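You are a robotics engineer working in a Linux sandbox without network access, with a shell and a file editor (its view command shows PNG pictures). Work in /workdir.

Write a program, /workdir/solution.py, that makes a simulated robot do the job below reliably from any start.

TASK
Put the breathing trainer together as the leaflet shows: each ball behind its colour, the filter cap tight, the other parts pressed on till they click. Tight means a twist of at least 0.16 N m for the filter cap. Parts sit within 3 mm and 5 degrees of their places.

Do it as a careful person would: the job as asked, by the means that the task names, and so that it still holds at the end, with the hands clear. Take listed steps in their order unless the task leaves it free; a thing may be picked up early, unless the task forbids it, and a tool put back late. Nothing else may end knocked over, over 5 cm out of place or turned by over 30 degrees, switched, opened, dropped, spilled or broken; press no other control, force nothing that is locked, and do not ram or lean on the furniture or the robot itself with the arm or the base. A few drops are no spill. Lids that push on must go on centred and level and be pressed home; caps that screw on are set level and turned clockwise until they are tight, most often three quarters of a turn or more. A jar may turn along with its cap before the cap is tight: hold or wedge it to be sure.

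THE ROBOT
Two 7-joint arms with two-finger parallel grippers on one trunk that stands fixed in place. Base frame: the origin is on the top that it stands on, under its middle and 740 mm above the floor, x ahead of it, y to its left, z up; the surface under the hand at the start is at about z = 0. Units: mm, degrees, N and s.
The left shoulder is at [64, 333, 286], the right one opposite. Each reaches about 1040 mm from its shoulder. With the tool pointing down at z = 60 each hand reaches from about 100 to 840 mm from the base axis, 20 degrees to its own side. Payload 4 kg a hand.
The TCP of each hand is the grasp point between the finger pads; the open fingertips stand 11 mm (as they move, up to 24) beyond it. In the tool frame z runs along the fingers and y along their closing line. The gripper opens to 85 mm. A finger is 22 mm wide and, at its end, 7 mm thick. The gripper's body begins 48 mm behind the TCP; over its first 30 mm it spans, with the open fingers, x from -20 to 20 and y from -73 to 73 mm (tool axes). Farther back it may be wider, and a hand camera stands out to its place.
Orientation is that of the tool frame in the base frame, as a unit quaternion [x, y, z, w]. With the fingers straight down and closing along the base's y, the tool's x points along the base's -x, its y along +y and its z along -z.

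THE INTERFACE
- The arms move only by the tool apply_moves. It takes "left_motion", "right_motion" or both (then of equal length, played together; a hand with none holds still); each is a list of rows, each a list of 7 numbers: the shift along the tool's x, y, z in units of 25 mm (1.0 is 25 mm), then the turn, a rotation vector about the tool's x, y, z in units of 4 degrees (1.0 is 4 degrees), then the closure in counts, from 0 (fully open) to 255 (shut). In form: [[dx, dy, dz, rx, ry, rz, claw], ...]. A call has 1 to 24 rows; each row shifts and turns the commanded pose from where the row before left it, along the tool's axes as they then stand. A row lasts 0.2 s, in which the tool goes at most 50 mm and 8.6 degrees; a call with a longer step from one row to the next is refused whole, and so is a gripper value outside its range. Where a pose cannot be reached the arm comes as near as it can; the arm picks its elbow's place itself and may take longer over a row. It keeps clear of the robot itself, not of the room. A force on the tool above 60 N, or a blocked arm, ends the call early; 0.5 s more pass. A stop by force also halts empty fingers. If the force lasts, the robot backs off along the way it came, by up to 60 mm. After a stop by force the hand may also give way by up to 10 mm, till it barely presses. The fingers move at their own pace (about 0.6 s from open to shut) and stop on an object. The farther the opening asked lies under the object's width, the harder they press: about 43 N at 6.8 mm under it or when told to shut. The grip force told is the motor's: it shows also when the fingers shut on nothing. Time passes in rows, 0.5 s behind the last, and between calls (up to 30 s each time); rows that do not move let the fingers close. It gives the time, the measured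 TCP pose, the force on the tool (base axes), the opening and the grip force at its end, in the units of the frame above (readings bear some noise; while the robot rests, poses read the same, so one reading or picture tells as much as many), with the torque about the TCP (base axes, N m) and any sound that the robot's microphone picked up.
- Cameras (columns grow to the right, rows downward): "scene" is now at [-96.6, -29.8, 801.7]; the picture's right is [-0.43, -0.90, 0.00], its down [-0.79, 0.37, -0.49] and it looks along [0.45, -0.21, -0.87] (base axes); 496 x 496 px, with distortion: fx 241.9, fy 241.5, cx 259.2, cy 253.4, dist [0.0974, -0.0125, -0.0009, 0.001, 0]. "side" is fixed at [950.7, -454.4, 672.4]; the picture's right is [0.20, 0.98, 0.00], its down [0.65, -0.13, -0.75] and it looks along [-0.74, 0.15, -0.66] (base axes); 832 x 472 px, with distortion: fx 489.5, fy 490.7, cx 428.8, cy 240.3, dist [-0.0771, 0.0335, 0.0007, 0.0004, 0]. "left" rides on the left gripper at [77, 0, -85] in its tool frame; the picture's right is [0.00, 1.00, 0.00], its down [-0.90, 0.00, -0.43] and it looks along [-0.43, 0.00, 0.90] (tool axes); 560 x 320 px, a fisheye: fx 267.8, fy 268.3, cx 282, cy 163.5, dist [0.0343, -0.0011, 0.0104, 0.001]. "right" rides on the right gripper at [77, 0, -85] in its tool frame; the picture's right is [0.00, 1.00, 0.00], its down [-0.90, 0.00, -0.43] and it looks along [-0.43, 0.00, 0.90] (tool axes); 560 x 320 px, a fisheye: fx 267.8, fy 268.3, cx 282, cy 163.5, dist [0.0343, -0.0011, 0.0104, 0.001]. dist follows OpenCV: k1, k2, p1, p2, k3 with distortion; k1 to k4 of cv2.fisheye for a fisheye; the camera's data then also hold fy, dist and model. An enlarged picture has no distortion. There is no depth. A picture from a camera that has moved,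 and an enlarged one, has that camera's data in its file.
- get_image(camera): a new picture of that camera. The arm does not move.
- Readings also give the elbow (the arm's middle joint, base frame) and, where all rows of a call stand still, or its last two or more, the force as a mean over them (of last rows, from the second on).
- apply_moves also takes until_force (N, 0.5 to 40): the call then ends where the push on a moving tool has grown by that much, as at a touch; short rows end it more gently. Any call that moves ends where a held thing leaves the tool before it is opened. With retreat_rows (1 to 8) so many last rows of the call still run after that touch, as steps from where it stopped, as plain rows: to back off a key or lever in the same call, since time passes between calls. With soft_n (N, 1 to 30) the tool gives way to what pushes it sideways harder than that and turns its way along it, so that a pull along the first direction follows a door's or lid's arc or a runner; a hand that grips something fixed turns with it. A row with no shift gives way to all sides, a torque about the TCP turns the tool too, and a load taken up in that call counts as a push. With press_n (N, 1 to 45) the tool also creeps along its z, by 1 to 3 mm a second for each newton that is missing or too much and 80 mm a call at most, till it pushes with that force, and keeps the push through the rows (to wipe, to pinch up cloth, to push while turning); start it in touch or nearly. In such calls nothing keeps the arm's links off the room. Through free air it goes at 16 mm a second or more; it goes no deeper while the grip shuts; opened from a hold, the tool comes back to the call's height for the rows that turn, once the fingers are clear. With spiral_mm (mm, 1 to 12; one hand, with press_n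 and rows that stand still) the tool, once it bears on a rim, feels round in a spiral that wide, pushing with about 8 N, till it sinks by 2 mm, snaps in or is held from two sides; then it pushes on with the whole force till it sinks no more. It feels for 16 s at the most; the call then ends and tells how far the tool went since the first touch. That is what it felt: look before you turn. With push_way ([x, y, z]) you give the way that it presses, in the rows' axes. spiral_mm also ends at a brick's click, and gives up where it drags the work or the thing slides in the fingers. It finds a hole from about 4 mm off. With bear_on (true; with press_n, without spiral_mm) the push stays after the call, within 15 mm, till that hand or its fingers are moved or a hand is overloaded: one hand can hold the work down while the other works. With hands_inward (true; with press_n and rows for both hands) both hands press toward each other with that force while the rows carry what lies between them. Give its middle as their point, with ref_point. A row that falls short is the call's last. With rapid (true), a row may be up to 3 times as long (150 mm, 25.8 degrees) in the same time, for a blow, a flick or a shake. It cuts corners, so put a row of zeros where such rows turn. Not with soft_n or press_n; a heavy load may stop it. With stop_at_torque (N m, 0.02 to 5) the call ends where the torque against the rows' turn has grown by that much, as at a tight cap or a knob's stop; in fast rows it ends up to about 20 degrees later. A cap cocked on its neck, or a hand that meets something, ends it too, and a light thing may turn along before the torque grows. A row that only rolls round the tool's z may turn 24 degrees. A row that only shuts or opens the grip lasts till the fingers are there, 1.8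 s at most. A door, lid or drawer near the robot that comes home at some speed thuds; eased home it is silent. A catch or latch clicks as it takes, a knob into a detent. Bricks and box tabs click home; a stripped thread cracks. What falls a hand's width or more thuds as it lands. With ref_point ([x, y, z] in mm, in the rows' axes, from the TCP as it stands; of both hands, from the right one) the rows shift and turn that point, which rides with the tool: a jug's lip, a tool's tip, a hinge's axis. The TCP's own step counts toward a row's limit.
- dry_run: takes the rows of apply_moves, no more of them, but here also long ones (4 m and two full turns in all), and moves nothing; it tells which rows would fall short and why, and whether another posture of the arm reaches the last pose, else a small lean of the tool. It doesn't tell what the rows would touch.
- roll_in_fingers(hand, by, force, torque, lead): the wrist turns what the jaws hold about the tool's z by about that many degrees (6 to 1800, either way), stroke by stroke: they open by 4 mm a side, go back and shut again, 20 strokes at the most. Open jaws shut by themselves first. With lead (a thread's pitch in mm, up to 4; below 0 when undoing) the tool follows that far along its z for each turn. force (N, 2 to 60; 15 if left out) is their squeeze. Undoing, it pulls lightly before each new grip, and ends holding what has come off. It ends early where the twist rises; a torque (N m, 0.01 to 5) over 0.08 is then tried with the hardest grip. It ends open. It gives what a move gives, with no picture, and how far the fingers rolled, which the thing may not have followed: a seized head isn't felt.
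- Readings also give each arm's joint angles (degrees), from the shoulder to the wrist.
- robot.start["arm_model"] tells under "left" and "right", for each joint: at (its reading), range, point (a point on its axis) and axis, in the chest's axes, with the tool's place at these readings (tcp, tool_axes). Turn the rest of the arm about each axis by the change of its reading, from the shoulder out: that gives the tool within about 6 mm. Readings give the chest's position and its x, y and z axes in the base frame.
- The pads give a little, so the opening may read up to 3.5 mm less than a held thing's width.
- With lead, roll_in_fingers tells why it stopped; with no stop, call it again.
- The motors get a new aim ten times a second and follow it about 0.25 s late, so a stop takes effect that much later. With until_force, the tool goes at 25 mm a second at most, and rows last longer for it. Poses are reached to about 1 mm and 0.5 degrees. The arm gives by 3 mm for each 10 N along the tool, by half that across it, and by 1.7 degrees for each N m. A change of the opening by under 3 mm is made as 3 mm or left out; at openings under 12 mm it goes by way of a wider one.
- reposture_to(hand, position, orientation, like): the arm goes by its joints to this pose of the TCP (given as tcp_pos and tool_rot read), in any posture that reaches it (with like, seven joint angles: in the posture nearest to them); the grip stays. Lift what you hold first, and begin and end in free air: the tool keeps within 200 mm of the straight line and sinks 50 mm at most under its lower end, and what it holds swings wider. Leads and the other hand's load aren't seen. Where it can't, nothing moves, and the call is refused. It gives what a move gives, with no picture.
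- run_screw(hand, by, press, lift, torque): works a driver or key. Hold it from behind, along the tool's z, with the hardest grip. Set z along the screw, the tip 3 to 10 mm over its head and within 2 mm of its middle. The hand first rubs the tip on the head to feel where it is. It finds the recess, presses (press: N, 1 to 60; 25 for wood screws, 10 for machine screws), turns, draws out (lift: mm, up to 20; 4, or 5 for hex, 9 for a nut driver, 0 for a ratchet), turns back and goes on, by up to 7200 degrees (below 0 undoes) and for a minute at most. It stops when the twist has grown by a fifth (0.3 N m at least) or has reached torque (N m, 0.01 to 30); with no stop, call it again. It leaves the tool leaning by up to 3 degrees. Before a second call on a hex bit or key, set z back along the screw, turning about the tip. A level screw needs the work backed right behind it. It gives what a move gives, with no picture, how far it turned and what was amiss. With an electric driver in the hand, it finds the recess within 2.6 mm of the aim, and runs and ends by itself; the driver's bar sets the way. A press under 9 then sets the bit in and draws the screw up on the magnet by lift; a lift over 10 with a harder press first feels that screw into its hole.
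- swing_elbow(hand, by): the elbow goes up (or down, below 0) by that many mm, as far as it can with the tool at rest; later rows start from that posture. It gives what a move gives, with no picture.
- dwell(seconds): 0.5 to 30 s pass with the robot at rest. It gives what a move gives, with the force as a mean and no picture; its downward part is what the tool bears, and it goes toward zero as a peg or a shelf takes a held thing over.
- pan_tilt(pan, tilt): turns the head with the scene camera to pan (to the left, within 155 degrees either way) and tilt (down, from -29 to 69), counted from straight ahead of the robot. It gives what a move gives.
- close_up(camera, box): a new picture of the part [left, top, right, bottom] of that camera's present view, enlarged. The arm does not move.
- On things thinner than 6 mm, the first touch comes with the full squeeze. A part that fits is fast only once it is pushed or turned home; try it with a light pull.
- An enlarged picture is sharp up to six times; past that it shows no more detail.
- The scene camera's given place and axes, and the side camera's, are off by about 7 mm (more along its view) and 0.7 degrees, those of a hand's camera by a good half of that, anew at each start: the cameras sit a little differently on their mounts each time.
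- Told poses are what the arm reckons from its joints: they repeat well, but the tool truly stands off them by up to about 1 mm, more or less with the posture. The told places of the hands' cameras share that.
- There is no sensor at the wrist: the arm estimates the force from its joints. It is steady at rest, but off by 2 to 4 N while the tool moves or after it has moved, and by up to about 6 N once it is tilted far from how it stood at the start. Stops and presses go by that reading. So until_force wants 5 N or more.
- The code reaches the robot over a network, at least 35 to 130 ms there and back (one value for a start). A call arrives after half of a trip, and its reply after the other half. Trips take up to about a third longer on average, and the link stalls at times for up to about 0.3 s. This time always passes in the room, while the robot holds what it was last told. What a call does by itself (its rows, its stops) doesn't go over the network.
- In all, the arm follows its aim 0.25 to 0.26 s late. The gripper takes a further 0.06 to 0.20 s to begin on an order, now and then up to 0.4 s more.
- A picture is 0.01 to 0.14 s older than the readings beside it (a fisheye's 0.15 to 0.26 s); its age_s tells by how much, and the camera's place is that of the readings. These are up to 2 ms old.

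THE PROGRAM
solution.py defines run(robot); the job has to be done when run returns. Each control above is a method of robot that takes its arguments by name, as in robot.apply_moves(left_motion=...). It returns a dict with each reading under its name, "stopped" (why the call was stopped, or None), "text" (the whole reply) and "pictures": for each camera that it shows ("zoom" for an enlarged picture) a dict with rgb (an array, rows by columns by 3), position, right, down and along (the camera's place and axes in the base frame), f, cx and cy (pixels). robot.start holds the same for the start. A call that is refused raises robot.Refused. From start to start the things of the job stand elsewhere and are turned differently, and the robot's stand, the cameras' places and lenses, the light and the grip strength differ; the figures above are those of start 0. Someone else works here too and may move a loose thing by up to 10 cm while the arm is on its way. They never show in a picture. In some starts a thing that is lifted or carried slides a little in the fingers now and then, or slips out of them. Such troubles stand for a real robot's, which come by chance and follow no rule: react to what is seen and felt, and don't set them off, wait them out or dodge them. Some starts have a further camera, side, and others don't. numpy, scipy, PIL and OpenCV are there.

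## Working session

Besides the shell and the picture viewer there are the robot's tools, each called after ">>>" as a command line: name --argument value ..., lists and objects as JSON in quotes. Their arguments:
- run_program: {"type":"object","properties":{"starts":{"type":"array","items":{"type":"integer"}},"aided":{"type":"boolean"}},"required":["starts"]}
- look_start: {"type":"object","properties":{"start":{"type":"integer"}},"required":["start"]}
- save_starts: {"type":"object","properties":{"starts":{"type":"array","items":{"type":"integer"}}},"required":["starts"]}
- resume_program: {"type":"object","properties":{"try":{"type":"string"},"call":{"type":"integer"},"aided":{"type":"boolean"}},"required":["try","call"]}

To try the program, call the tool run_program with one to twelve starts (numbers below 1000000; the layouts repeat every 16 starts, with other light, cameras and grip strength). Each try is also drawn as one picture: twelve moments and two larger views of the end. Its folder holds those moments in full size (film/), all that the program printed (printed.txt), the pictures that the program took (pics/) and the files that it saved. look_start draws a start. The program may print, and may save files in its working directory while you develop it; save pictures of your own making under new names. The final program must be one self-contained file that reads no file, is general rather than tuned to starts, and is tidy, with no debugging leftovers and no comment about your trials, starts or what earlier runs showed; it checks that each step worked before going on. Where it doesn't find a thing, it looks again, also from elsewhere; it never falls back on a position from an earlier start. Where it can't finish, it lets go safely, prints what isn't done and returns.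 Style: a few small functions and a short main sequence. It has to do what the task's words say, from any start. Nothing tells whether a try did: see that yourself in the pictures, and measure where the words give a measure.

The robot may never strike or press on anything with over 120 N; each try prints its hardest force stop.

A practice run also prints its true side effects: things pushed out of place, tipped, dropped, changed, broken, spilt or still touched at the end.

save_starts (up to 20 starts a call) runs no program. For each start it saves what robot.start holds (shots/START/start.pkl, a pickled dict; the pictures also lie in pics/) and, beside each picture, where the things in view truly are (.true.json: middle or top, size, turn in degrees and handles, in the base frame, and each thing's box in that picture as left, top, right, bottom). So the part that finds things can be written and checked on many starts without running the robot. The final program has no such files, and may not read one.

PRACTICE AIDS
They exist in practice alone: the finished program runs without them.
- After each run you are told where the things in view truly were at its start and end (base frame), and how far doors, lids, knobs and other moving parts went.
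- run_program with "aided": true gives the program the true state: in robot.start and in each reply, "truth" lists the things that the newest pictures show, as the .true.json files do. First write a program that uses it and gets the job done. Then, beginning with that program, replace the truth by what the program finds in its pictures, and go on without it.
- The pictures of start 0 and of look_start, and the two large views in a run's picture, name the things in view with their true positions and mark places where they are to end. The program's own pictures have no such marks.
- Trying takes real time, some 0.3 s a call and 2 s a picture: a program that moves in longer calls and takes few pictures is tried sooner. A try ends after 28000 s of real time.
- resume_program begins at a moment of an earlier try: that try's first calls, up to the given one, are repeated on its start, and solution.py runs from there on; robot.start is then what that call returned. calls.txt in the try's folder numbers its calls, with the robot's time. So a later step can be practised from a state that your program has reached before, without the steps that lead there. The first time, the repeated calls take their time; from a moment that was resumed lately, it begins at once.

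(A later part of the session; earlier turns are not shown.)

View /tmp/m.png

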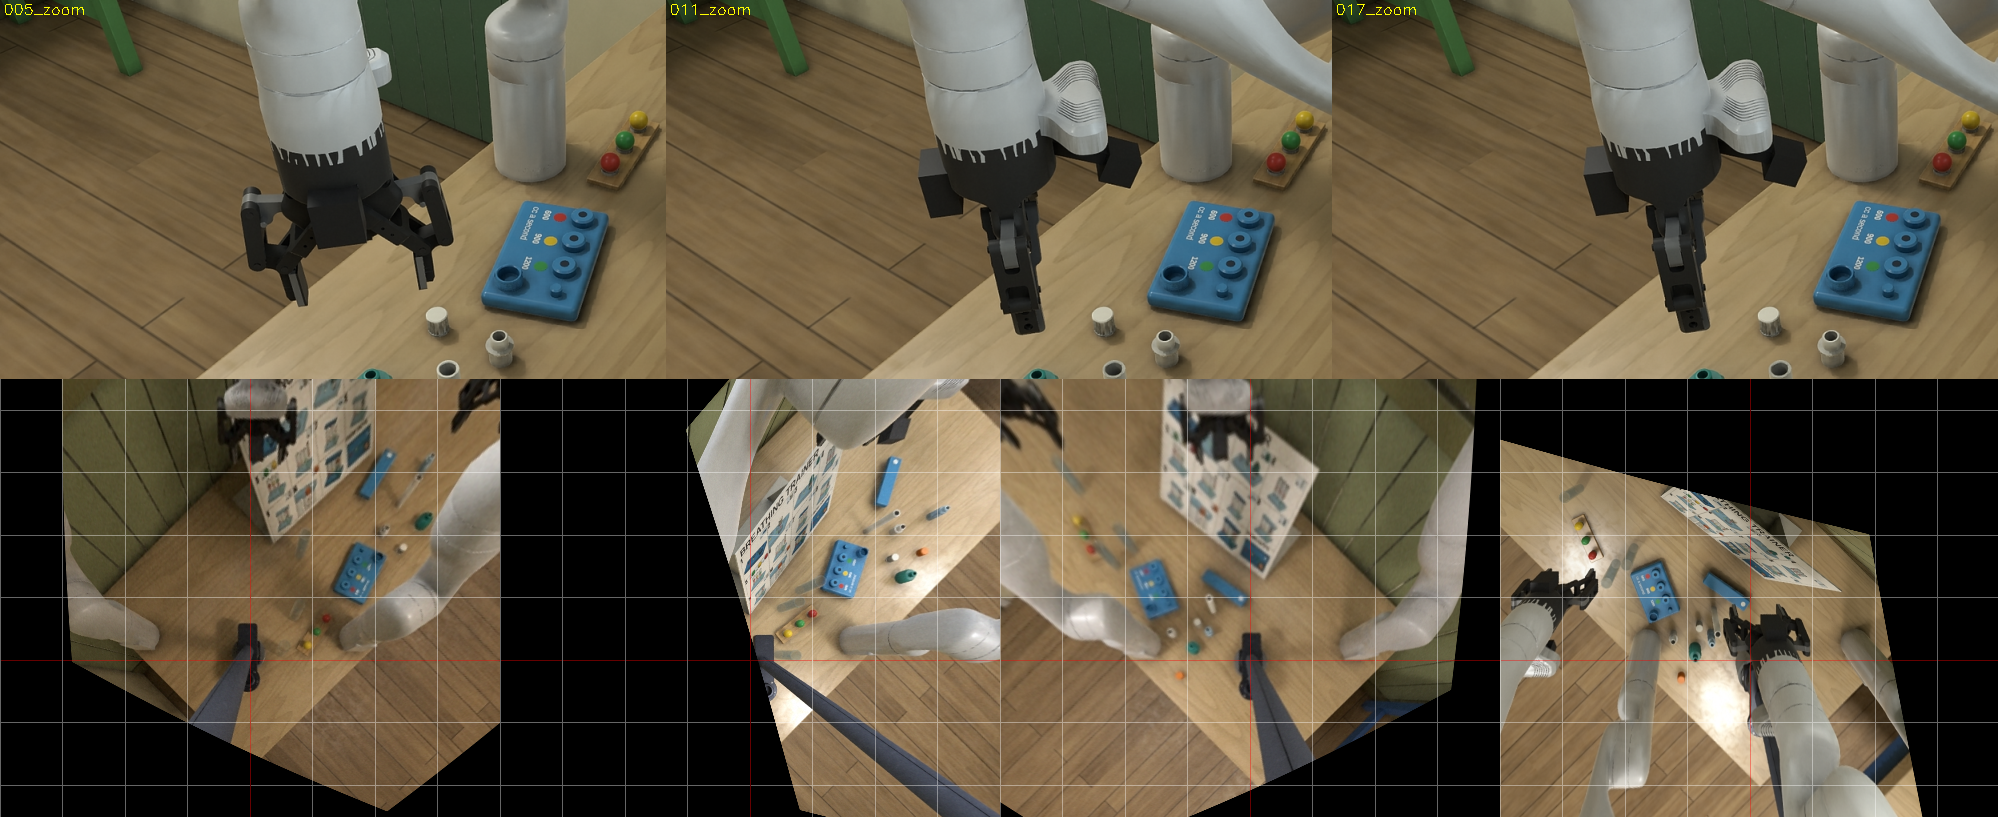

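```bash
cd /workdir; cut -c1-700 runs/007_start0/printed.txt | head -12; python3 - <<'E'
import pickle,numpy as np
G=pickle.load(open('runs/007_start0/geo.pkl','rb'))
c=G[1];k=832/666
# points of the hand in picture 2, on the plane x=445 (tool x along base +y)
for n,(u,v) in dict(tip=(1028,328),camlow=(1130,187),camout=(1141,155),camtop=(1125,140),camin=(1097,165),modtop=(1083,65),modout=(1107,135),boxlow=(926,215),boxlowin=(962,212),boxtop=(918,152),bodyl=(945,150),bodyr=(1048,130),bodylow=(1003,195)).items():
    u=(u-666)*k;v=v*k;d=c['along']+c['right']*(u-c['cx'])/c['f']+c['down']*(v-c['cy'])/c['f'];t=(445.4-c['position'][0])/d[0];P=c['position']+t*d
    print(n,np.round([P[1]+520.9,199.5-P[2]]))
E
```

```text
[449.5, -520.3, 200.0] [0.0, 1.0, 0.0, 0.0]
[449.5, -520.3, 199.9] [0.0, 1.0, 0.0, 0.0]
[451.1, -519.9, 200.0] [0.0, 1.0, 0.0, 0.0] [13.2, 32.2, 60.1, 99.5, -30.3, 66.3, -124.2] [285.1, -286.0, 638.9]
[448.0, -520.3, 199.9] [0.699, 0.715, 0.001, 0.003]
[447.9, -520.3, 199.9] [0.699, 0.715, 0.001, 0.003]
[448.0, -520.3, 199.9] [0.702, 0.712, 0.001, 0.003] [14.9, 77.8, 121.3, 100.4, -70.6, 117.3, -175.6] [462.0, -238.1, 370.2]
[446.4, -521.0, 199.9] [0.702, 0.712, 0.0, 0.002]
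[446.4, -521.0, 199.9] [0.702, 0.712, 0.0, 0.002]
[445.3, -521.0, 199.7] [0.705, 0.709, 0.001, 0.003] [14.9, 77.7, 121.4, 100.8, -70.3, 117.2, -175.6] [462.0, -239.2, 370.1]
{'stopped': None, 'text': 'right hand would fall short: row 1, 2 (row 1: joint 6, 7 at its end (1 is at the shoulder); short by 158.0 mm and 45.0 degrees; no clear posture reaches the last pose from here; it does with the tool turned by [-11.0, 11.0, 0.0] degrees about the base axes)', 'right hand would fall short': 'row 1, 2 (row 1: joint 6, 7 at its end (1 is at the shoulder); short by 158.0 mm and 45.0 degrees; no clear posture reaches the last pose from here; it does with the tool turned by [-11.0, 11.0, 0.0] degrees about the base axes)', 'truth': [{'name': 'trainer base', 'centre': [254.0, -342.0, 17.0], 'size': [166.0, 106.0, 34.0], 'yaw': -25.0, 'tilt': 0, 'foot_top_z': [0.0, 34.0]},
{'stopped': None, 'text': 'right hand would fall short: row 1, 2 (row 1: joint 6, 7 at its end (1 is at the shoulder); short by 64.0 mm and 45.0 degrees; another posture of the arm reaches the last pose)', 'right hand would fall short': 'row 1, 2 (row 1: joint 6, 7 at its end (1 is at the shoulder); short by 64.0 mm and 45.0 degrees; another posture of the arm reaches the last pose)', 'truth': [{'name': 'trainer base', 'centre': [254.0, -342.0, 17.0], 'size': [166.0, 106.0, 34.0], 'yaw': -25.0, 'tilt': 0, 'foot_top_z': [0.0, 34.0]}, {'name': 'red ball', 'centre': [111.0, -237.0, 22.0], 'size': [25.0, 25.0, 25.0], 'yaw': 55.0, 'tilt': 0, 'foot_top_z': [9.0, 34.0]}, {'name': 'yellow ball', 'ce
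t: 14.6
tip [-5. 54.]
camlow [ 89. -77.]
camout [  99. -105.]
camtop [  89. -119.]
camin [  67. -101.]
modtop [  67. -181.]
modout [  77. -125.]
boxlow [-56. -75.]
boxlowin [-31. -73.]
boxtop [ -49. -129.]
bodyl [ -32. -128.]
bodyr [  38. -134.]
bodylow [ -1. -84.]
```

```bash
cd /workdir; cat > motion.py <<'E'
import numpy as np
import cv2
from scipy.spatial.transform import Rotation as Rot

UP = np.array([0., 0., 1.])
SHOULDER = {'left': np.array([60., 330., 286.]), 'right': np.array([60., -330., 286.])}
UPPER_ARM, FOREARM, WRIST = 420.8, 314.3, 309.5


def flat(deg):
    a = np.radians(deg)
    return np.stack([np.cos(a), np.sin(a), 0 * a], -1)


def bearing(v):
    return np.degrees(np.arctan2(v[..., 1], v[..., 0]))


def wrap(deg):
    return (deg + 180) % 360 - 180


def norm(v):
    return np.linalg.norm(v, axis=-1)


def unit(v):
    return v / (norm(v)[..., None] + 1e-12)


def dot(a, b):
    return (a * b).sum(-1)


def tool_axes(heading, lean):
    h, a = flat(np.asarray(heading, float)), np.radians(lean)[..., None]
    x, z = np.cos(a) * h - np.sin(a) * UP, -np.sin(a) * h - np.cos(a) * UP
    return np.stack([x, np.cross(z, x), z], -1)


def tip_length(width):
    return np.sqrt(57.15 ** 2 - (width / 2 - 4.9) ** 2) - 32.8


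def hand_balls(width):
    """The hand as balls (x, y, z, radius) in the tool frame."""
    w, tip = width / 2, tip_length(width)
    balls = []
    for s in (-1, 1):
        for x in (-7.5, 0, 7.5):
            balls += [(x, s * (w + 3.5), tip - d, 3.6) for d in (3.6, 10, 17)]
            balls += [(x * .7, s * (w + 6), tip - d, 6.5) for d in (24, 32)]
        balls += [(0, s * (w + 12), tip - 45, 15), (0, s * (w / 2 + 33), -42, 16), (0, s * 53, -64, 20), (0, s * 22, -68, 20)]
        balls += [(60, s * 25, -155, 26)]
    balls += [(0, 0, -68, 20), (78, 0, -93, 26), (-47, 0, -85, 22), (-47, 0, -105, 22)]
    balls += [(0, 0, z, 42) for z in (-112, -140)] + [(0, 0, z, 48) for z in (-180, -220, -265, -310)]
    return np.array(balls, float)


def gap_post(P, at, radius, top):
    side, above = norm(P[..., :2] - np.asarray(at)[:2]) - radius, P[..., 2] - top
    return np.hypot(side.clip(0), above.clip(0)) + np.maximum(side, above).clip(None, 0)


def gap_box(P, at, yaw, half):
    d = P - at
    q = np.abs(np.stack([d @ flat(yaw), d @ flat(yaw + 90), d[..., 2]], -1)) - half
    return norm(q.clip(0)) + q.max(-1).clip(None, 0)


def gap_rod(P, a, b, radius):
    a, b = np.asarray(a, float), np.asarray(b, float)
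    t = (dot(P - a, b - a) / dot(b - a, b - a)).clip(0, 1)
    return norm(P - a - t[..., None] * (b - a)) - radius


def gap_leaflet(P, at, yaw):
    back = (P - at) @ flat(yaw + 90)
    return np.maximum(gap_box(P, at, yaw, (210, 97, 265)), P[..., 2] * .57 - (back + 97) * .82)


def joint_room(side, p, R):
    """How far (mm or degrees) the poses are from the arm's limits with its elbow up, and the elbow's place."""
    S = SHOULDER[side]
    W = p - WRIST * R[..., 2]
    d, u = norm(W - S), unit(W - S)
    along = ((UPPER_ARM ** 2 - FOREARM ** 2 + d * d) / (2 * d)).clip(-UPPER_ARM, UPPER_ARM)
    E = S + u * along[..., None] + unit(UP - u * u[..., 2:]) * np.sqrt(UPPER_ARM ** 2 - along ** 2)[..., None]
    f = unit(W - E)
    bend = np.degrees(np.arccos(dot(f, R[..., 2]).clip(-1, 1)))
    roll = np.degrees(np.abs(np.arctan2(dot(f, R[..., 1]), dot(f, R[..., 0]))))
    inward = np.degrees(np.arcsin(dot(np.cross(f, R[..., 2]), unit(np.cross(UP, u))).clip(-1, 1)))
    return np.min([d - 246, 725 - d, 2 * (114 - bend), 2 * (inward - 5), 168 - roll], 0), E


def clearance(side, p, R, width, things):
    """The least gap between the hand at these poses and the robot itself, and between it and the things."""
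    balls = hand_balls(width)
    P = p[..., None, :] + np.einsum('...ij,kj->...ki', R, balls[:, :3])
    S, E = SHOULDER[side], joint_room(side, p, R)[1]
    own = [gap_post(P, S, 50, 335), gap_rod(P, S, E[..., None, :], 48), gap_post(P, (0, 0), 55, 70),
           gap_box(P, np.zeros(3), 0., (75, 30, 130)), gap_rod(P, (0, 0, 120), (-170, 0, 700), 22)]
    rest = [gap(P, *shape) for gap, *shape in things] + [P[..., 2] * 10 - 9 * balls[:, 3] + 20]
    return (np.min(own, 0) - balls[:, 3]).min(-1), (np.min(rest, 0) - balls[:, 3]).min(-1)


def pose_cost(side, p, R, width, things):
    own, rest = clearance(side, p, R, width, things)
    room = joint_room(side, p, R)[0]
    return 10 * (np.exp(-room.clip(-100) / 8) + np.exp((8 - own) / 6) + np.exp((3 - rest) / 3))


class Hand:
    def __init__(self, robot, side):
        self.robot, self.side, self.claw = robot, side, 0
        self.note(robot.start)

    def note(self, reply):
        self.reply = reply
        self.p = np.array(reply[self.side + '_tcp_pos'])
        self.R = Rot.from_quat(reply[self.side + '_tool_rot']).as_matrix()
        self.width = reply[self.side + '_width']
        self.force = np.array(reply[self.side + '_ft_force'])
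        return reply

    def rows(self, path, step=45., turn=8.):
        rows, p0, R0 = [], self.p, self.R
        for p, R in path:
            w = Rot.from_matrix(R0.T @ R).as_rotvec()
            n = int(max(norm(p - p0) / step, np.degrees(norm(w)) / turn)) + 1
            for i in range(n):
                Ri = R0 @ Rot.from_rotvec(w * i / n).as_matrix()
                rows.append([*(Ri.T @ (p - p0) / n / 25), *(np.degrees(w) / n / 4), self.claw])
            p0, R0 = p, R
        return np.array(rows).tolist()

    def send(self, rows, **how):
        for i in range(0, len(rows), 24):
            reply = self.note(self.robot.apply_moves(**{self.side + '_motion': rows[i:i + 24]}, **how))
            if reply['stopped']:
                break
        return reply

    def still(self, n=1, **how):
        return self.send([[0, 0, 0, 0, 0, 0, self.claw]] * n, **how)

    def go(self, p, R=None, step=45., **how):
        return self.send(self.rows([(p, self.R if R is None else R)], step), **how)

    def grip(self, width):
        self.claw = int(np.clip(255 * (1 - width / 85), 0, 255))
        return self.still(2)

    def polar(self, p, R):
        """A pose as the wrist's bearing and distance from the shoulder, the height, the heading and the lean."""
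        w = p - WRIST * R[:, 2] - SHOULDER[self.side]
        heading = bearing(R[:, 1]) + 90
        lean = np.degrees(np.arcsin(-R[:, 2] @ flat(heading)))
        return np.array([bearing(w), norm(w[:2]), p[2], wrap(heading - bearing(w)), lean])

    def arc(self, a, b):
        """Poses between two polar ones: round the shoulder, with the wrist's roll inside its range."""
        n = int(max(np.abs(b - a) * [(a[1] + b[1]) / 114 / 40, 1 / 40, 1 / 40, 0, 1 / 7]) + abs(b[0] + b[3] - a[0] - a[3]) / 7.5) + 1
        q = a + (b - a) * np.linspace(0, 1, n + 1)[1:, None]
        R = tool_axes(q[:, 0] + q[:, 3], q[:, 4])
        p = SHOULDER[self.side] + flat(q[:, 0]) * q[:, 1:2] + WRIST * R[..., 2]
        p[:, 2] = q[:, 2]
        return p, R

    def travel(self, p, R, height):
        start, goal = self.p + UP * max(0, height - self.p[2]), p + UP * max(0, height - p[2])
        path = [(start, self.R), *zip(*self.arc(self.polar(start, self.R), self.polar(goal, R))), (p, R)]
        return self.send(self.rows(path))
E
cat > exp1.py <<'E'


import re
STUB={'red ball':(-58,26),'yellow ball':(-16,26),'green ball':(26,26),'pipe':(62,26),'well':(58,-28)}
# name: width, tip height over the part's foot, radius, height
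PART={'air filter':(22,16,11,24),'filter cap':(39,9,19.5,44),'clear tube':(32,75,16,105),'air pipe':(19,75,9.5,105),'top bridge':(38,10,19,22),
 'ribbed connector':(23,22,11.5,50),'mouthpiece':(18,24,14,35),'dust cap':(24,3,12,17),'red ball':(25,5,12.5,25),'green ball':(25,5,12.5,25),'yellow ball':(25,5,12.5,25)}
def run(robot):
    T0=robot.start['truth']
    side='left' if [t for t in T0 if t['name']=='trainer base'][0]['centre'][1]>0 else 'right'
    h=Hand(robot,side); o=Hand(robot,'left' if side=='right' else 'right')
    q=o.polar(o.p+UP*120,o.R); q2=q.copy(); q2[1]=290; q2[2]=500;q2[0]=np.clip(q[0],-30,30)
    o.send(o.rows([(o.p+UP*120,o.R),*zip(*o.arc(q,q2))]))
    print('idle',o.p,o.reply['stopped'],o.reply[o.side+'_elbow'])
    known={}
    def truth():
        T=robot.close_up(camera='scene',box=[0,0,490,490])['truth']
        return T
    def say(tag):
        r=h.reply; extra=[l for l in r['text'].split('\n') if not re.match(r'(t:|left_|right_|chest|head|\w+ joints allow)',l)]
        print(f'  {tag}',h.p,'w',h.width,'F',h.force,'T',r[side+'_ft_torque'],'el',int(r[side+'_elbow'][2]),r['stopped'] or '',*extra)
    def things(T,skip):
        out=[]
        for t in T:
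            c=np.array(t['centre']);s=np.array(t['size'])
            if t is skip: continue
            if t['name']=='leaflet': out.append((gap_leaflet,c*[1,1,0],t['yaw']))
            elif t['name'] in('trainer base','ball rest','top bridge'): out.append((gap_box,c*[1,1,0],t['yaw'],(s[0]/2,s[1]/2,{'trainer base':20,'ball rest':8}.get(t['name'],t['foot_top_z'][1]))))
            else: out.append((gap_post,c,s[0]/2,t['foot_top_z'][1]))
        return out
    def get(T,n): return [t for t in T if t['name']==n and (n!='clear tube' or t['foot_top_z'][0]<5)][0]
    def seat(T,xy):
        b=get(T,'trainer base');return np.array(b['centre'])*[1,1,0]+flat(b['yaw'])*xy[0]+flat(b['yaw']+90)*xy[1],b['yaw']
    def tcp(foot,R,w,tip):
        s=np.abs(R[...,2,0]); c=-R[...,2,2]
        hold=foot+UP*(tip+11*s+8*c)[...,None]
        return hold-R[...,2]*(tip_length(w)-8)
    def step(n,xy,z,entry):
        w,tip,rad,H=PART[n]
        for attempt in range(3):
            T=truth(); t=get(T,n); foot=np.array([*t['centre'][:2],t['foot_top_z'][0]]); goal,byaw=seat(T,xy); goal[2]=z
            obs=things(T,t)
            leans=np.arange(-35,36,5.)[:,None]
            hp=(t['yaw']+np.array([0,180.]) if n=='top bridge' else np.arange(0,360,10.))[None]+0*leans
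            hq=hp+byaw-t['yaw'] if n=='top bridge' else hp
            Rp,Rq=tool_axes(hp,leans+0*hp),tool_axes(hq,leans+0*hp)
            cp=pose_cost(side,tcp(foot,Rp,w,tip),Rp,w+16,obs); cq=pose_cost(side,tcp(goal,Rq,w,tip),Rq,w+10,obs)
            if n=='top bridge':
                i,j=np.unravel_index(np.argmin(cp+cq+(leans/10)**2),cp.shape);k=j
            else:
                i=np.argmin(cp.min(1)+cq.min(1)+(leans[:,0]/10)**2);j=cp[i].argmin();k=cq[i].argmin()
            print(n,'lean',leans[i],'head',hp[i,j],hq[i,k],'cost',cp[i,j].round(1),cq[i,k].round(1))
            R1,R2=Rp[i,j],Rq[i,k]; p1=tcp(foot,R1,w,tip); p2=tcp(goal,R2,w,tip)
            h.claw=int(255*(1-(w+16)/85))
            h.travel(p1+UP*70,R1,190); say('hover')
            t2=get(truth(),n)
            if norm(np.array(t2['centre'])-t['centre'])<2: break
            print('MOVED',t['centre'],t2['centre'])
        h.go(p1+UP*70,R1);h.go(p1,R1,step=20); say('down'); h.grip(w-8); say('grip')
        off=h.R.T@(foot-h.p); off[1]=0
        p2=goal-R2@off
        h.travel(p2+UP*(entry+15),R2,170+tip); say('over')
        T=truth(); print('   held',[(t['centre'],t['tilt']) for t in T if t['name']==n])
        goal,byaw=seat(T,xy); goal[2]=z; p2=goal-R2@off
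        h.go(p2+UP*(entry+3),R2);h.go(p2+UP*(entry+3),R2); say('near'); print('   want',p2.round(1))
        down=(h.R.T@-UP).tolist()
        if 'ball' in n: pass
        else:
            h.go(p2-UP*3,R2,step=4,until_force=7); say('touch')
            if n=='filter cap':
                h.still(6,press_n=10,push_way=down); say('press')
                for i in range(2):
                    h.note(robot.roll_in_fingers(hand=side,by=360,force=30,torque=.4,lead=2)); say('roll')
                    print('   ',[(t['name'],t['centre'],t['yaw'],t['tilt']) for t in truth() if t['name'] in(n,'trainer base')])
            elif n!='air filter':
                for f in (20,42):
                    h.still(8,press_n=f,push_way=down); say('press%d'%f)
                    if 'click' in h.reply['text']: break
        h.grip(w+12); say('open'); h.go(h.p+UP*50)
        print('   end',[(t['name'],t['centre'],t['foot_top_z'],t['yaw'],t['tilt']) for t in truth() if t['name'] in(n,'trainer base')])
    step('air filter',STUB['well'],20,14)
    step('filter cap',STUB['well'],22,24)
    for b in ('red ball','yellow ball','green ball'): step('clear tube',STUB[b],20,10)
    for b in ('red ball','yellow ball','green ball'): step(b,STUB[b],120,-2)
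    step('air pipe',STUB['pipe'],20,10)
    step('top bridge',(0,26),117,8)
    step('ribbed connector',STUB['well'],52,12)
    step('mouthpiece',STUB['well'],92,10)
    step('dust cap',STUB['well'],114,12)
    h.go(h.p+UP*80)
E
cat motion.py exp1.py > solution.py
```

```text
(no output)
```

>>> run_program --starts '[0]' --aided true

```text
start 0: the program ran to its end; ended at 366 s after 210 calls; force stops 0; side effects: none; picture: runs/008_start0/film.png
truly, at the start (base frame, mm): trainer base middle [254.0, -342.0, 17.0], turned -25.0 degrees; red ball middle [111.0, -237.0, 22.0], turned 55.0 degrees; yellow ball middle [30.0, -180.0, 22.0], turned 55.0 degrees; green ball middle [70.0, -208.0, 22.0], turned 55.0 degrees; air filter middle [329.0, -470.0, 12.0], turned 31.0 degrees; clear tube middle [317.0, -157.0, 53.0], turned -48.0 degrees; clear tube middle [126.0, -142.0, 53.0], turned -16.0 degrees; clear tube middle [13.0, -101.0, 53.0], turned -80.0 degrees; air pipe middle [472.0, -464.0, 53.0], turned -66.0 degrees; top bridge middle [555.0, -392.0, 11.0], turned -32.0 degrees; filter cap middle [413.0, -536.0, 22.0], turned 61.0 degrees; ribbed connector middle [580.0, -536.0, 25.0], turned -67.0 degrees; mouthpiece middle [381.0, -413.0, 17.0], turned -43.0 degrees; dust cap middle [419.0, -652.0, 8.0], turned -79.0 degrees; leaflet middle [561.0, -161.0, 133.0], turned -47.0 degrees; ball rest middle [70.0, -208.0, 6.0], turned -35.0 degrees
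truly, at the end (base frame, mm): trainer base middle [265.0, -341.0, 17.0], turned -30.0 degrees; red ball middle [226.0, -289.0, 43.0], turned -19.0 degrees; yellow ball middle [263.0, -310.0, 43.0], turned -135.0 degrees; green ball middle [299.0, -331.0, 43.0], turned -12.0 degrees; air filter middle [301.0, -394.0, 36.0], turned 46.0 degrees; clear tube middle [228.0, -289.0, 73.0], turned -68.0 degrees; clear tube middle [264.0, -310.0, 73.0], turned -117.0 degrees; clear tube middle [300.0, -331.0, 73.0], turned -162.0 degrees; air pipe middle [331.0, -350.0, 73.0], turned -68.0 degrees; top bridge middle [278.0, -318.0, 128.0], turned -30.0 degrees; filter cap middle [301.0, -393.0, 44.0], turned 123.0 degrees; ribbed connector middle [301.0, -393.0, 79.0], turned -137.0 degrees; mouthpiece middle [301.0, -394.0, 111.0], turned -143.0 degrees; dust cap middle [301.0, -394.0, 125.0], turned -126.0 degrees; leaflet middle [561.0, -161.0, 133.0], turned -47.0 degrees; ball rest middle [70.0, -208.0, 6.0], turned -35.0 degrees
.7   48.9] w 17.9 F [ 3.3  0.9 -1. ] T [-0.25, 0.46, 0.13] el 624 
  over [ 299.3 -394.2  165.5] w 17.9 F [ 1.   1.  -1.4] T [-0.18, 0.13, 0.0] el 696 
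   held [([299.0, -393.0, 134.0], 0)]
  near [ 298.8 -395.2  154.4] w 17.9 F [ 0.9  1.8 -2.3] T [-0.34, 0.09, 0.05] el 693 
   want [ 298.1 -394.8  140.9]
  touch [ 298.3 -395.   149.3] w 17.9 F [ 0.8  0.8 -4. ] T [-0.11, 0.17, -0.04] el 692 stopped in row 3 (right hand): the force on the tool changed by as much as was asked; the commanded pose now lies on the row's line, as far along as the tool got stopped in row 3 (right hand): the force on the tool changed by as much as was asked; the commanded pose now lies on the row's line, as far along as the tool got
  press20 [ 298.8 -395.4  143.4] w 17.9 F [ 0.   2.3 17.6] T [-0.12, 0.4, 0.17] el 689  heard: snap
  press42 [ 299.5 -394.9  140.7] w 17.9 F [-3.   4.6 41. ] T [-0.08, 0.56, 0.13] el 688 
  open [ 300.  -395.   140.9] w 30.4 F [ 1.7  0.8 -1.1] T [-0.31, 0.2, -0.03] el 689 
   end [('trainer base', [264.0, -340.0, 17.0], [0.0, 34.0], -30.0, 0), ('mouthpiece', [300.0, -393.0, 112.0], [94.0, 129.0], -143.0, 0)]
dust cap lean [0.] head 0.0 310.0 cost 0.0 10.4
  hover [ 419.  -652.4   97.1] w 40.4 F [0.8 0.1 0. ] T [-0.05, 0.05, 0.08] el 605 
  down [ 418.7 -651.8   26.2] w 40.4 F [ 1.7  1.4 -0.4] T [-0.3, 0.25, -0.01] el 570 
  grip [ 418.6 -652.1   27.3] w 23.7 F [ 2.1  1.5 -0.9] T [-0.29, 0.27, -0.04] el 572 
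  over [ 299.8 -393.7  168.6] w 23.7 F [ 1.8  1.6 -1.3] T [-0.21, 0.22, 0.07] el 704 
   held [([300.0, -393.0, 150.0], 0)]
  near [ 299.8 -393.   156. ] w 23.7 F [ 1.5  1.2 -1. ] T [-0.23, 0.26, 0.05] el 702 
   want [ 299.9 -392.9  141.3]
  touch [ 299.7 -392.4  144.7] w 23.7 F [ 2.1  0.6 -0.4] T [-0.29, 0.26, -0.02] el 699 stopped in row 5 (right hand): the force on the tool changed by as much as was asked; the commanded pose now lies on the row's line, as far along as the tool got stopped in row 5 (right hand): the force on the tool changed by as much as was asked; the commanded pose now lies on the row's line, as far along as the tool got
  press20 [ 300.5 -392.8  143.4] w 23.7 F [-1.4  2.1 20.8] T [-0.18, 0.45, 0.1] el 699  heard: snap
  press42 [ 301.7 -394.   139.7] w 23.1 F [-4.2  3.9 41.6] T [-0.15, 0.39, 0.02] el 698 
  open [ 301.8 -394.2  140.1] w 36.4 F [ 1.   0.1 -2. ] T [-0.22, 0.21, 0.15] el 699 
   end [('trainer base', [265.0, -341.0, 17.0], [0.0, 34.0], -30.0, 0), ('dust cap', [301.0, -394.0, 125.0], [116.0, 133.0], -126.0, 1)]
```

```bash
cd /workdir; sed -e 's/stopped in row \([0-9]*\) (right hand): the force on the tool changed.*as far along as the tool got/STOP\1/' runs/008_start0/printed.txt | grep -v -E "^  (hover|over|down) " | cut -c1-330 | awk 'NR<=42 || (NR>=56 && NR<=63) || NR>=72' | head -88
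```

```text
idle [311.2 185.6 500. ] None [55.1, 339.9, 706.2]
air filter lean [5.] head 330.0 350.0 cost 0.1 0.2
  grip [ 330.  -470.9   40.7] w 21.6 F [ 0.8  0.8 -0.5] T [-0.11, 0.07, 0.02] el 635 
   held [([295.0, -392.0, 61.0], 0)]
  near [ 296.6 -392.5   78.3] w 21.6 F [-0.2  0.9 -1. ] T [-0.22, -0.09, 0.16] el 673 
   want [ 296.2 -392.1   60.7]
  touch [ 296.  -391.7   66.6] w 21.6 F [ 0.8  1.  -2.4] T [-0.26, 0.17, -0.05] el 668 STOP6
  open [ 296.  -391.7   66.6] w 34.5 F [ 0.9  0.8 -1.5] T [-0.28, 0.21, -0.06] el 668 
   end [('trainer base', [254.0, -342.0, 17.0], [0.0, 34.0], -25.0, 0), ('air filter', [295.0, -391.0, 36.0], [24.0, 48.0], 51.0, 1)]
filter cap lean [5.] head 290.0 350.0 cost 0.0 0.6
  grip [ 413.6 -537.5   32.3] w 38.4 F [ 0.3 -0.5  0.1] T [-0.12, -0.07, 0.09] el 589 
   held [([294.0, -391.0, 83.0], 0)]
  near [ 295.5 -392.3   81.7] w 38.4 F [1.2 0.8 1.2] T [-0.09, 0.12, 0.07] el 675 
   want [ 296.4 -392.2   54.3]
  touch [ 296.2 -391.8   58.2] w 38.4 F [2.  1.7 1. ] T [-0.49, 0.17, 0.1] el 662 STOP8
  press [ 296.2 -391.8   58.2] w 38.4 F [ 1.2  2.  10. ] T [-0.5, 0.24, 0.1] el 662 
  roll [ 296.2 -392.3   58.9] w 57.2 F [ 0.5 -0.5 -1.2] T [-0.02, 0.08, -0.03] el 614  fingers rolled: 360.0 strokes: 3
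    [('trainer base', [256.0, -342.0, 17.0], -28.0, 0), ('filter cap', [295.0, -392.0, 46.0], 120.0, 0)]
  roll [ 301.  -392.9   76.1] w 56.8 F [ 0.6  0.5 -0.7] T [-0.21, 0.01, 0.0] el 631  fingers rolled: 360.0 strokes: 3
    [('trainer base', [261.0, -340.0, 17.0], -31.0, 0), ('filter cap', [297.0, -393.0, 44.0], 124.0, 0)]
  open [ 301.  -392.9   76.1] w 51.6 F [ 0.7  0.6 -1. ] T [-0.22, 0.04, 0.01] el 631 
   end [('trainer base', [261.0, -340.0, 17.0], [0.0, 34.0], -31.0, 0), ('filter cap', [297.0, -393.0, 44.0], [22.0, 66.0], 124.0, 0)]
clear tube lean [10.] head 30.0 10.0 cost 0.0 0.9
  grip [ 318.5 -156.1  100. ] w 31.2 F [ 0.3  0.  -0.5] T [-0.02, -0.06, 0.1] el 659 
   held [([224.0, -288.0, 98.0], 0), ([126.0, -142.0, 53.0], 0), ([13.0, -101.0, 53.0], 0)]
  near [ 225.9 -286.9  132.9] w 31.2 F [ 1.4  1.7 -1.6] T [-0.33, 0.2, 0.19] el 702 
   want [ 225.8 -287.6  120. ]
  touch [ 225.5 -288.   121.1] w 31.2 F [-0.6  1.3  0. ] T [-0.38, -0.02, -0.01] el 699 STOP4
  press20 [ 225.5 -288.2  119.9] w 31.2 F [-2.4  1.1 19.9] T [-0.45, 0.23, 0.04] el 698  heard: snap
  press42 [ 225.7 -288.3  119.9] w 31.2 F [-5.2  2.  40.7] T [-0.53, 0.22, 0.0] el 697 
  open [ 225.7 -288.   119.8] w 43.9 F [-0.7  1.5 -1.5] T [-0.42, -0.19, 0.05] el 699 
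   end [('trainer base', [261.0, -340.0, 17.0], [0.0, 34.0], -31.0, 0), ('clear tube', [224.0, -288.0, 73.0], [20.0, 125.0], -68.0, 0), ('clear tube', [126.0, -142.0, 53.0], [0.0, 105.0], -16.0, 0), ('clear tube', [13.0, -101.0, 53.0], [0.0, 105.0], -80.0, 0)]
clear tube lean [10.] head 70.0 330.0 cost 0.1 0.1
  grip [ 127.1 -140.3   99.2] w 32.0 F [1.  0.8 0.1] T [-0.23, 0.03, -0.04] el 689 
   held [([224.0, -288.0, 73.0], 0), ([259.0, -309.0, 97.0], 1), ([13.0, -101.0, 53.0], 0)]
  near [ 263.4 -310.1  132.2] w 32.0 F [-0.5  0.8 -2.1] T [-0.29, 0.05, 0.03] el 697 
   want [ 262.6 -310.6  119.2]
  touch [ 262.2 -310.7  120.7] w 32.0 F [ 0.1 -1.2  0. ] T [0.12, -0.1, -0.04] el 692 STOP5
  press20 [ 262.9 -311.   119.2] w 32.0 F [-1.4 -1.  19.7] T [-0.2, 0.05, 0.06] el 692  heard: snap
  press42 [ 263.1 -311.   117.2] w 32.0 F [-4.1 -0.4 41.5] T [-0.13, 0.24, 0.04] el 691 
  open [ 263.4 -310.8  117.2] w 44.9 F [ 0.  -0.4 -1.3] T [-0.24, -0.08, -0.04] el 692 
   end [('trainer base', [261.0, -340.0, 17.0], [0.0, 34.0], -31.0, 0), ('clear tube', [225.0, -288.0, 73.0], [20.0, 125.0], -68.0, 0), ('clear tube', [261.0, -309.0, 73.0], [20.0, 125.0], -117.0, 0), ('clear tube', [13.0, -101.0, 53.0], [0.0, 105.0], -80.0, 0)]
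  near [ 232.8 -290.1  152.1] w 24.8 F [ 1.3  0.6 -2.8] T [-0.03, 0.34, 0.15] el 672 
   want [ 232.6 -290.9  150.8]
  open [ 232.8 -290.1  152.1] w 37.2 F [ 1.4  0.4 -2.8] T [0.01, 0.36, 0.14] el 672  heard: thud
   end [('trainer base', [262.0, -339.0, 17.0], [0.0, 34.0], -31.0, 0), ('red ball', [227.0, -287.0, 43.0], [27.0, 58.0], -25.0, 13)]
yellow ball lean [20.] head 130.0 300.0 cost 3.6 6.7
  grip [  25.9 -174.8   40.3] w 24.8 F [0.2 1.2 1.4] T [-0.24, 0.08, -0.03] el 641 
   held [([262.0, -308.0, 145.0], 1)]
  near [ 263.7 -312.3  151.9] w 24.8 F [ 1.   0.  -0.8] T [-0.11, 0.18, -0.06] el 692 
  open [ 303.4 -328.   152.7] w 37.2 F [ 0.7  0.3 -0.7] T [-0.2, -0.03, 0.27] el 662 
   end [('trainer base', [262.0, -339.0, 17.0], [0.0, 34.0], -31.0, 0), ('green ball', [299.0, -330.0, 43.0], [26.0, 59.0], -17.0, 13)]
air pipe lean [0.] head 330.0 330.0 cost 0.0 0.3
  grip [ 471.8 -463.8   99.9] w 18.9 F [ 1.3  0.3 -0.6] T [-0.14, 0.23, -0.05] el 620 
   held [([328.0, -348.0, 97.0], 0)]
  near [ 328.7 -347.9  133.2] w 18.9 F [ 1.2 -0.2 -0.2] T [-0.11, 0.04, 0.0] el 691 
   want [ 328.3 -348.5  119.9]
  touch [ 328.4 -348.8  120.9] w 18.9 F [1.5 0.  1.2] T [-0.25, 0.26, 0.21] el 688 STOP5
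  press20 [ 328.8 -348.9  119.8] w 18.9 F [-0.4 -0.8 18.3] T [-0.08, 0.42, 0.18] el 687  heard: snap
  press42 [ 330.2 -349.5  109.4] w 18.9 F [-1.8 -1.2 33.7] T [-0.21, 0.3, 0.12] el 683 
  open [ 329.8 -349.1  109.4] w 31.6 F [ 1.3 -0.2 -1.3] T [-0.07, 0.1, 0.0] el 684 
   end [('trainer base', [262.0, -339.0, 17.0], [0.0, 34.0], -31.0, 0), ('air pipe', [329.0, -348.0, 73.0], [20.0, 125.0], -68.0, 0)]
top bridge lean [5.] head -32.0 -31.0 cost 0.0 0.6
  grip [ 556.3 -392.9   33.7] w 38.0 F [ 1.3 -0.6  0. ] T [-0.02, 0.2, 0.06] el 544 
   held [([275.0, -317.0, 151.0], 0)]
  near [ 277.  -317.4  161.7] w 38.0 F [ 0.8  0.8 -1.2] T [-0.24, 0.04, 0.01] el 705 
   want [ 276.7 -317.5  150.7]
  touch [ 276.6 -317.3  152.1] w 38.0 F [ 1.3  0.6 -1.3] T [-0.29, 0.1, 0.13] el 703 STOP4
  press20 [ 277.  -317.4  151.9] w 38.0 F [-3.1  0.8 19.5] T [-0.3, 0.1, 0.09] el 703 
  press42 [ 276.9 -317.5  150.6] w 38.0 F [-6.4  2.4 39.2] T [-0.11, 0.32, 0.03] el 703  heard: snap
  open [ 276.7 -317.   150.7] w 49.7 F [ 1.2  0.6 -1.6] T [-0.15, 0.11, 0.01] el 703 
   end [('trainer base', [262.0, -339.0, 17.0], [0.0, 34.0], -31.0, 0), ('top bridge', [276.0, -316.0, 128.0], [117.0, 139.0], -31.0, 0)]
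ribbed connector lean [5.] head 340.0 270.0 cost 0.0 1.4
  grip [ 581.  -536.2   46.3] w 22.8 F [ 1.5  0.6 -1.2] T [-0.23, 0.13, 0.01] el 513 
   held [([298.0, -393.0, 105.0], 0)]
  near [ 297.2 -393.9  112.8] w 22.8 F [ 1.8  0.7 -0.2] T [-0.16, 0.28, -0.03] el 675 
   want [ 297.3 -393.9   98.3]
  touch [ 298.1 -394.   111.3] w 22.8 F [ 1.2  1.3 -0.8] T [-0.32, 0.21, 0.0] el 675 STOP3
  press20 [ 298.2 -393.7  100.8] w 22.8 F [ 0.5  3.9 19. ] T [-0.21, 0.14, 0.11] el 670  heard: snap
  press42 [ 298.6 -393.5   99.7] w 22.8 F [-1.3  5.2 41.4] T [-0.14, 0.19, 0.1] el 668 
  open [ 299.  -393.5   99.8] w 35.2 F [ 0.5  1.  -1. ] T [-0.27, 0.14, 0.03] el 669 
   end [('trainer base', [263.0, -340.0, 17.0], [0.0, 34.0], -31.0, 0), ('ribbed connector', [299.0, -392.0, 79.0], [54.0, 104.0], -137.0, 0)]
mouthpiece lean [5.] head 0.0 260.0 cost 0.1 0.2
  grip [ 381.8 -412.7   48.9] w 17.9 F [ 3.3  0.9 -1. ] T [-0.25, 0.46, 0.13] el 624 
   held [([299.0, -393.0, 134.0], 0)]
  near [ 298.8 -395.2  154.4] w 17.9 F [ 0.9  1.8 -2.3] T [-0.34, 0.09, 0.05] el 693 
   want [ 298.1 -394.8  140.9]
  touch [ 298.3 -395.   149.3] w 17.9 F [ 0.8  0.8 -4. ] T [-0.11, 0.17, -0.04] el 692 STOP3
```

View /workdir/runs/008_start0/film.png

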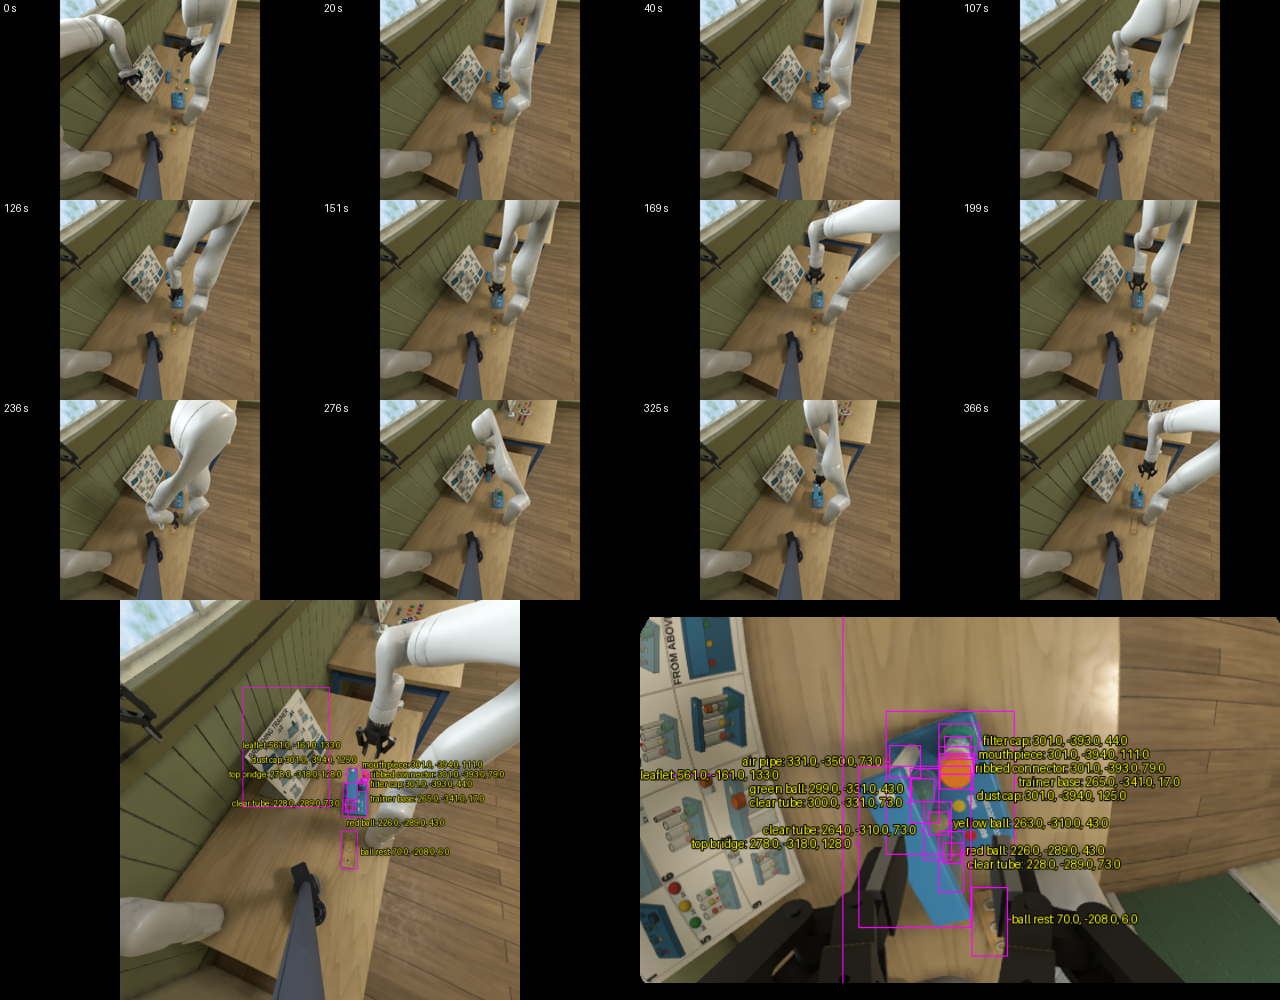

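```bash
cd /workdir; sed -n 22,36p runs/008_start0/calls.txt; cat > exp2.py <<'E'


import re
def run(robot):
    side='right';h=Hand(robot,side);h.claw=int(255*(1-31/85))
    def tr(): return [(t['centre'],t['foot_top_z'][0],t['yaw'],t['tilt']) for t in robot.close_up(camera='scene',box=[0,0,490,490])['truth'] if t['name'] in('filter cap','trainer base')]
    def say(tag):
        r=h.reply; extra=[l[:60] for l in r['text'].split('\n') if not re.match(r'(t:|left_|right_|chest|head|\w+ joints allow)',l)]
        print(f'{tag}',h.p,'w',h.width,'F',h.force,'Tz',r[side+'_ft_torque'][2],*extra)
    say('start');print(tr())
    h.grip(52);c=h.p+h.R[:,2]*16
    for stroke in range(3):
        h.go(np.array([c[0],c[1],56.5]),tool_axes(-15+140,0));h.go(np.array([c[0],c[1],56.5]),tool_axes(-15+140,0)); h.grip(31); h.still(5,press_n=10);say('grip')
        for k in range(7):
            h.send([[0,0,0,0,0,2,h.claw]]*5+[[0,0,0,0,0,0,h.claw]]*2,press_n=10,stop_at_torque=.9);say('%d'%(40*k+40));print('     ',tr())
            if h.reply['stopped']: return
        h.grip(52); c=h.p.copy()
        h.go(h.p,tool_axes(-15,0))
E
cat motion.py exp2.py > solution.py
```

```text
22 30.5 s apply_moves
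23 34.6 s apply_moves
24 34.7 s close_up
25 35.5 s apply_moves
26 36.3 s apply_moves
27 38.4 s apply_moves
28 40.2 s apply_moves
29 64.4 s roll_in_fingers
30 64.5 s close_up
31 98.7 s roll_in_fingers
32 98.8 s close_up
33 100.0 s apply_moves
34 101.0 s apply_moves
35 101.0 s close_up
36 101.1 s close_up
```

>>> resume_program --try "runs/008_start0" --call 28 --aided true

```text
start 0: the program ran to its end; ended at 128 s after 62 calls; force stops 0; side effects: none; picture: runs/009_start0/film.png
truly, at the start (base frame, mm): trainer base middle [254.0, -342.0, 17.0], turned -25.0 degrees; red ball middle [111.0, -237.0, 22.0], turned 55.0 degrees; yellow ball middle [30.0, -180.0, 22.0], turned 55.0 degrees; green ball middle [70.0, -208.0, 22.0], turned 55.0 degrees; air filter middle [329.0, -470.0, 12.0], turned 31.0 degrees; clear tube middle [317.0, -157.0, 53.0], turned -48.0 degrees; clear tube middle [126.0, -142.0, 53.0], turned -16.0 degrees; clear tube middle [13.0, -101.0, 53.0], turned -80.0 degrees; air pipe middle [472.0, -464.0, 53.0], turned -66.0 degrees; top bridge middle [555.0, -392.0, 11.0], turned -32.0 degrees; filter cap middle [413.0, -536.0, 22.0], turned 61.0 degrees; ribbed connector middle [580.0, -536.0, 25.0], turned -67.0 degrees; mouthpiece middle [381.0, -413.0, 17.0], turned -43.0 degrees; dust cap middle [419.0, -652.0, 8.0], turned -79.0 degrees; leaflet middle [561.0, -161.0, 133.0], turned -47.0 degrees; ball rest middle [70.0, -208.0, 6.0], turned -35.0 degrees
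truly, at the end (base frame, mm): trainer base middle [254.0, -342.0, 17.0], turned -26.0 degrees; red ball middle [111.0, -237.0, 22.0], turned 55.0 degrees; yellow ball middle [30.0, -180.0, 22.0], turned 55.0 degrees; green ball middle [70.0, -208.0, 22.0], turned 55.0 degrees; air filter middle [295.0, -392.0, 36.0], turned 51.0 degrees; clear tube middle [317.0, -157.0, 53.0], turned -48.0 degrees; clear tube middle [126.0, -142.0, 53.0], turned -16.0 degrees; clear tube middle [13.0, -101.0, 53.0], turned -80.0 degrees; air pipe middle [472.0, -464.0, 53.0], turned -66.0 degrees; top bridge middle [555.0, -392.0, 11.0], turned -32.0 degrees; filter cap middle [295.0, -392.0, 44.0], turned 2.0 degrees; ribbed connector middle [580.0, -536.0, 25.0], turned -67.0 degrees; mouthpiece middle [381.0, -413.0, 17.0], turned -43.0 degrees; dust cap middle [419.0, -652.0, 8.0], turned -79.0 degrees; ball rest middle [70.0, -208.0, 6.0], turned -35.0 degrees; leaflet middle [561.0, -161.0, 133.0], turned -47.0 degrees
-79.0, 0)]
240 [ 294.7 -391.8   54.9] w 38.7 F [1.3 0.7 8.5] Tz -0.06
      [([254.0, -342.0, 17.0], 0.0, -25.0, 0), ([295.0, -391.0, 47.0], 25.0, -119.0, 0)]
280 [ 294.5 -391.6   54.7] w 38.7 F [0.7 0.4 7.7] Tz -0.05
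      [([254.0, -342.0, 17.0], 0.0, -25.0, 0), ([295.0, -391.0, 47.0], 25.0, -159.0, 0)]
grip [ 294.8 -391.7   56.8] w 38.0 F [-0.3  1.4  8.9] Tz -0.1
40 [ 294.6 -391.8   56.6] w 38.0 F [0.7 0.3 8.2] Tz 0.11
      [([254.0, -342.0, 17.0], 0.0, -26.0, 0), ([295.0, -392.0, 46.0], 24.0, 161.0, 0)]
80 [ 294.5 -391.7   56.4] w 38.0 F [-0.1  0.2  8. ] Tz -0.03
      [([254.0, -342.0, 17.0], 0.0, -26.0, 0), ([295.0, -392.0, 46.0], 24.0, 121.0, 0)]
120 [ 294.5 -391.6   56. ] w 38.0 F [ 0.3  0.9 11.9] Tz 0.0
      [([254.0, -342.0, 17.0], 0.0, -26.0, 0), ([295.0, -392.0, 46.0], 24.0, 81.0, 0)]
160 [ 294.5 -391.5   55.8] w 38.0 F [ 0.6  0.1 12.9] Tz 0.06
      [([254.0, -342.0, 17.0], 0.0, -26.0, 0), ([295.0, -392.0, 46.0], 24.0, 41.0, 0)]
200 [ 294.7 -391.4   55.6] w 38.0 F [ 1.1  2.3 12.2] Tz 0.13
      [([254.0, -342.0, 17.0], 0.0, -26.0, 0), ([295.0, -392.0, 45.0], 23.0, 1.0, 0)]
240 [ 294.9 -391.4   55.4] w 38.0 F [1.  1.7 7.6] Tz 0.0
      [([254.0, -342.0, 17.0], 0.0, -26.0, 0), ([295.0, -392.0, 45.0], 23.0, -39.0, 0)]
280 [ 295.  -391.5   55.1] w 38.0 F [ 0.5  1.6 11. ] Tz 0.05
      [([254.0, -342.0, 17.0], 0.0, -26.0, 0), ([295.0, -392.0, 45.0], 23.0, -79.0, 0)]
grip [ 294.8 -391.3   56.8] w 38.7 F [ 0.9 -0.2  8.1] Tz -0.06
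40 [ 295.  -391.4   56.6] w 38.7 F [-2.2  0.6  9.3] Tz 0.04
      [([254.0, -342.0, 17.0], 0.0, -26.0, 0), ([295.0, -392.0, 45.0], 23.0, -119.0, 0)]
80 [ 295.1 -391.4   56.4] w 38.7 F [0.1 0.1 9.5] Tz 0.02
      [([254.0, -342.0, 17.0], 0.0, -26.0, 0), ([295.0, -392.0, 45.0], 23.0, -159.0, 0)]
120 [ 295.2 -391.5   55.9] w 38.7 F [-0.9 -2.1  9.8] Tz -0.11
      [([254.0, -342.0, 17.0], 0.0, -26.0, 0), ([295.0, -392.0, 44.0], 22.0, 161.0, 0)]
160 [ 295.1 -391.7   55.7] w 38.7 F [ 0.5 -1.8  9.9] Tz -0.17
      [([254.0, -342.0, 17.0], 0.0, -26.0, 0), ([295.0, -392.0, 44.0], 22.0, 121.0, 0)]
200 [ 294.9 -391.8   55.4] w 38.7 F [ 2.2  0.3 10.2] Tz 0.09
      [([254.0, -342.0, 17.0], 0.0, -26.0, 0), ([295.0, -392.0, 44.0], 22.0, 82.0, 0)]
240 [ 294.6 -391.8   55.1] w 38.7 F [ 0.   3.2 11. ] Tz 0.04
      [([254.0, -342.0, 17.0], 0.0, -26.0, 0), ([295.0, -392.0, 44.0], 22.0, 42.0, 0)]
280 [ 294.4 -391.6   54.9] w 38.7 F [-0.5  1.9 11.2] Tz 0.03
      [([254.0, -342.0, 17.0], 0.0, -26.0, 0), ([295.0, -392.0, 43.0], 21.0, 2.0, 0)]
```

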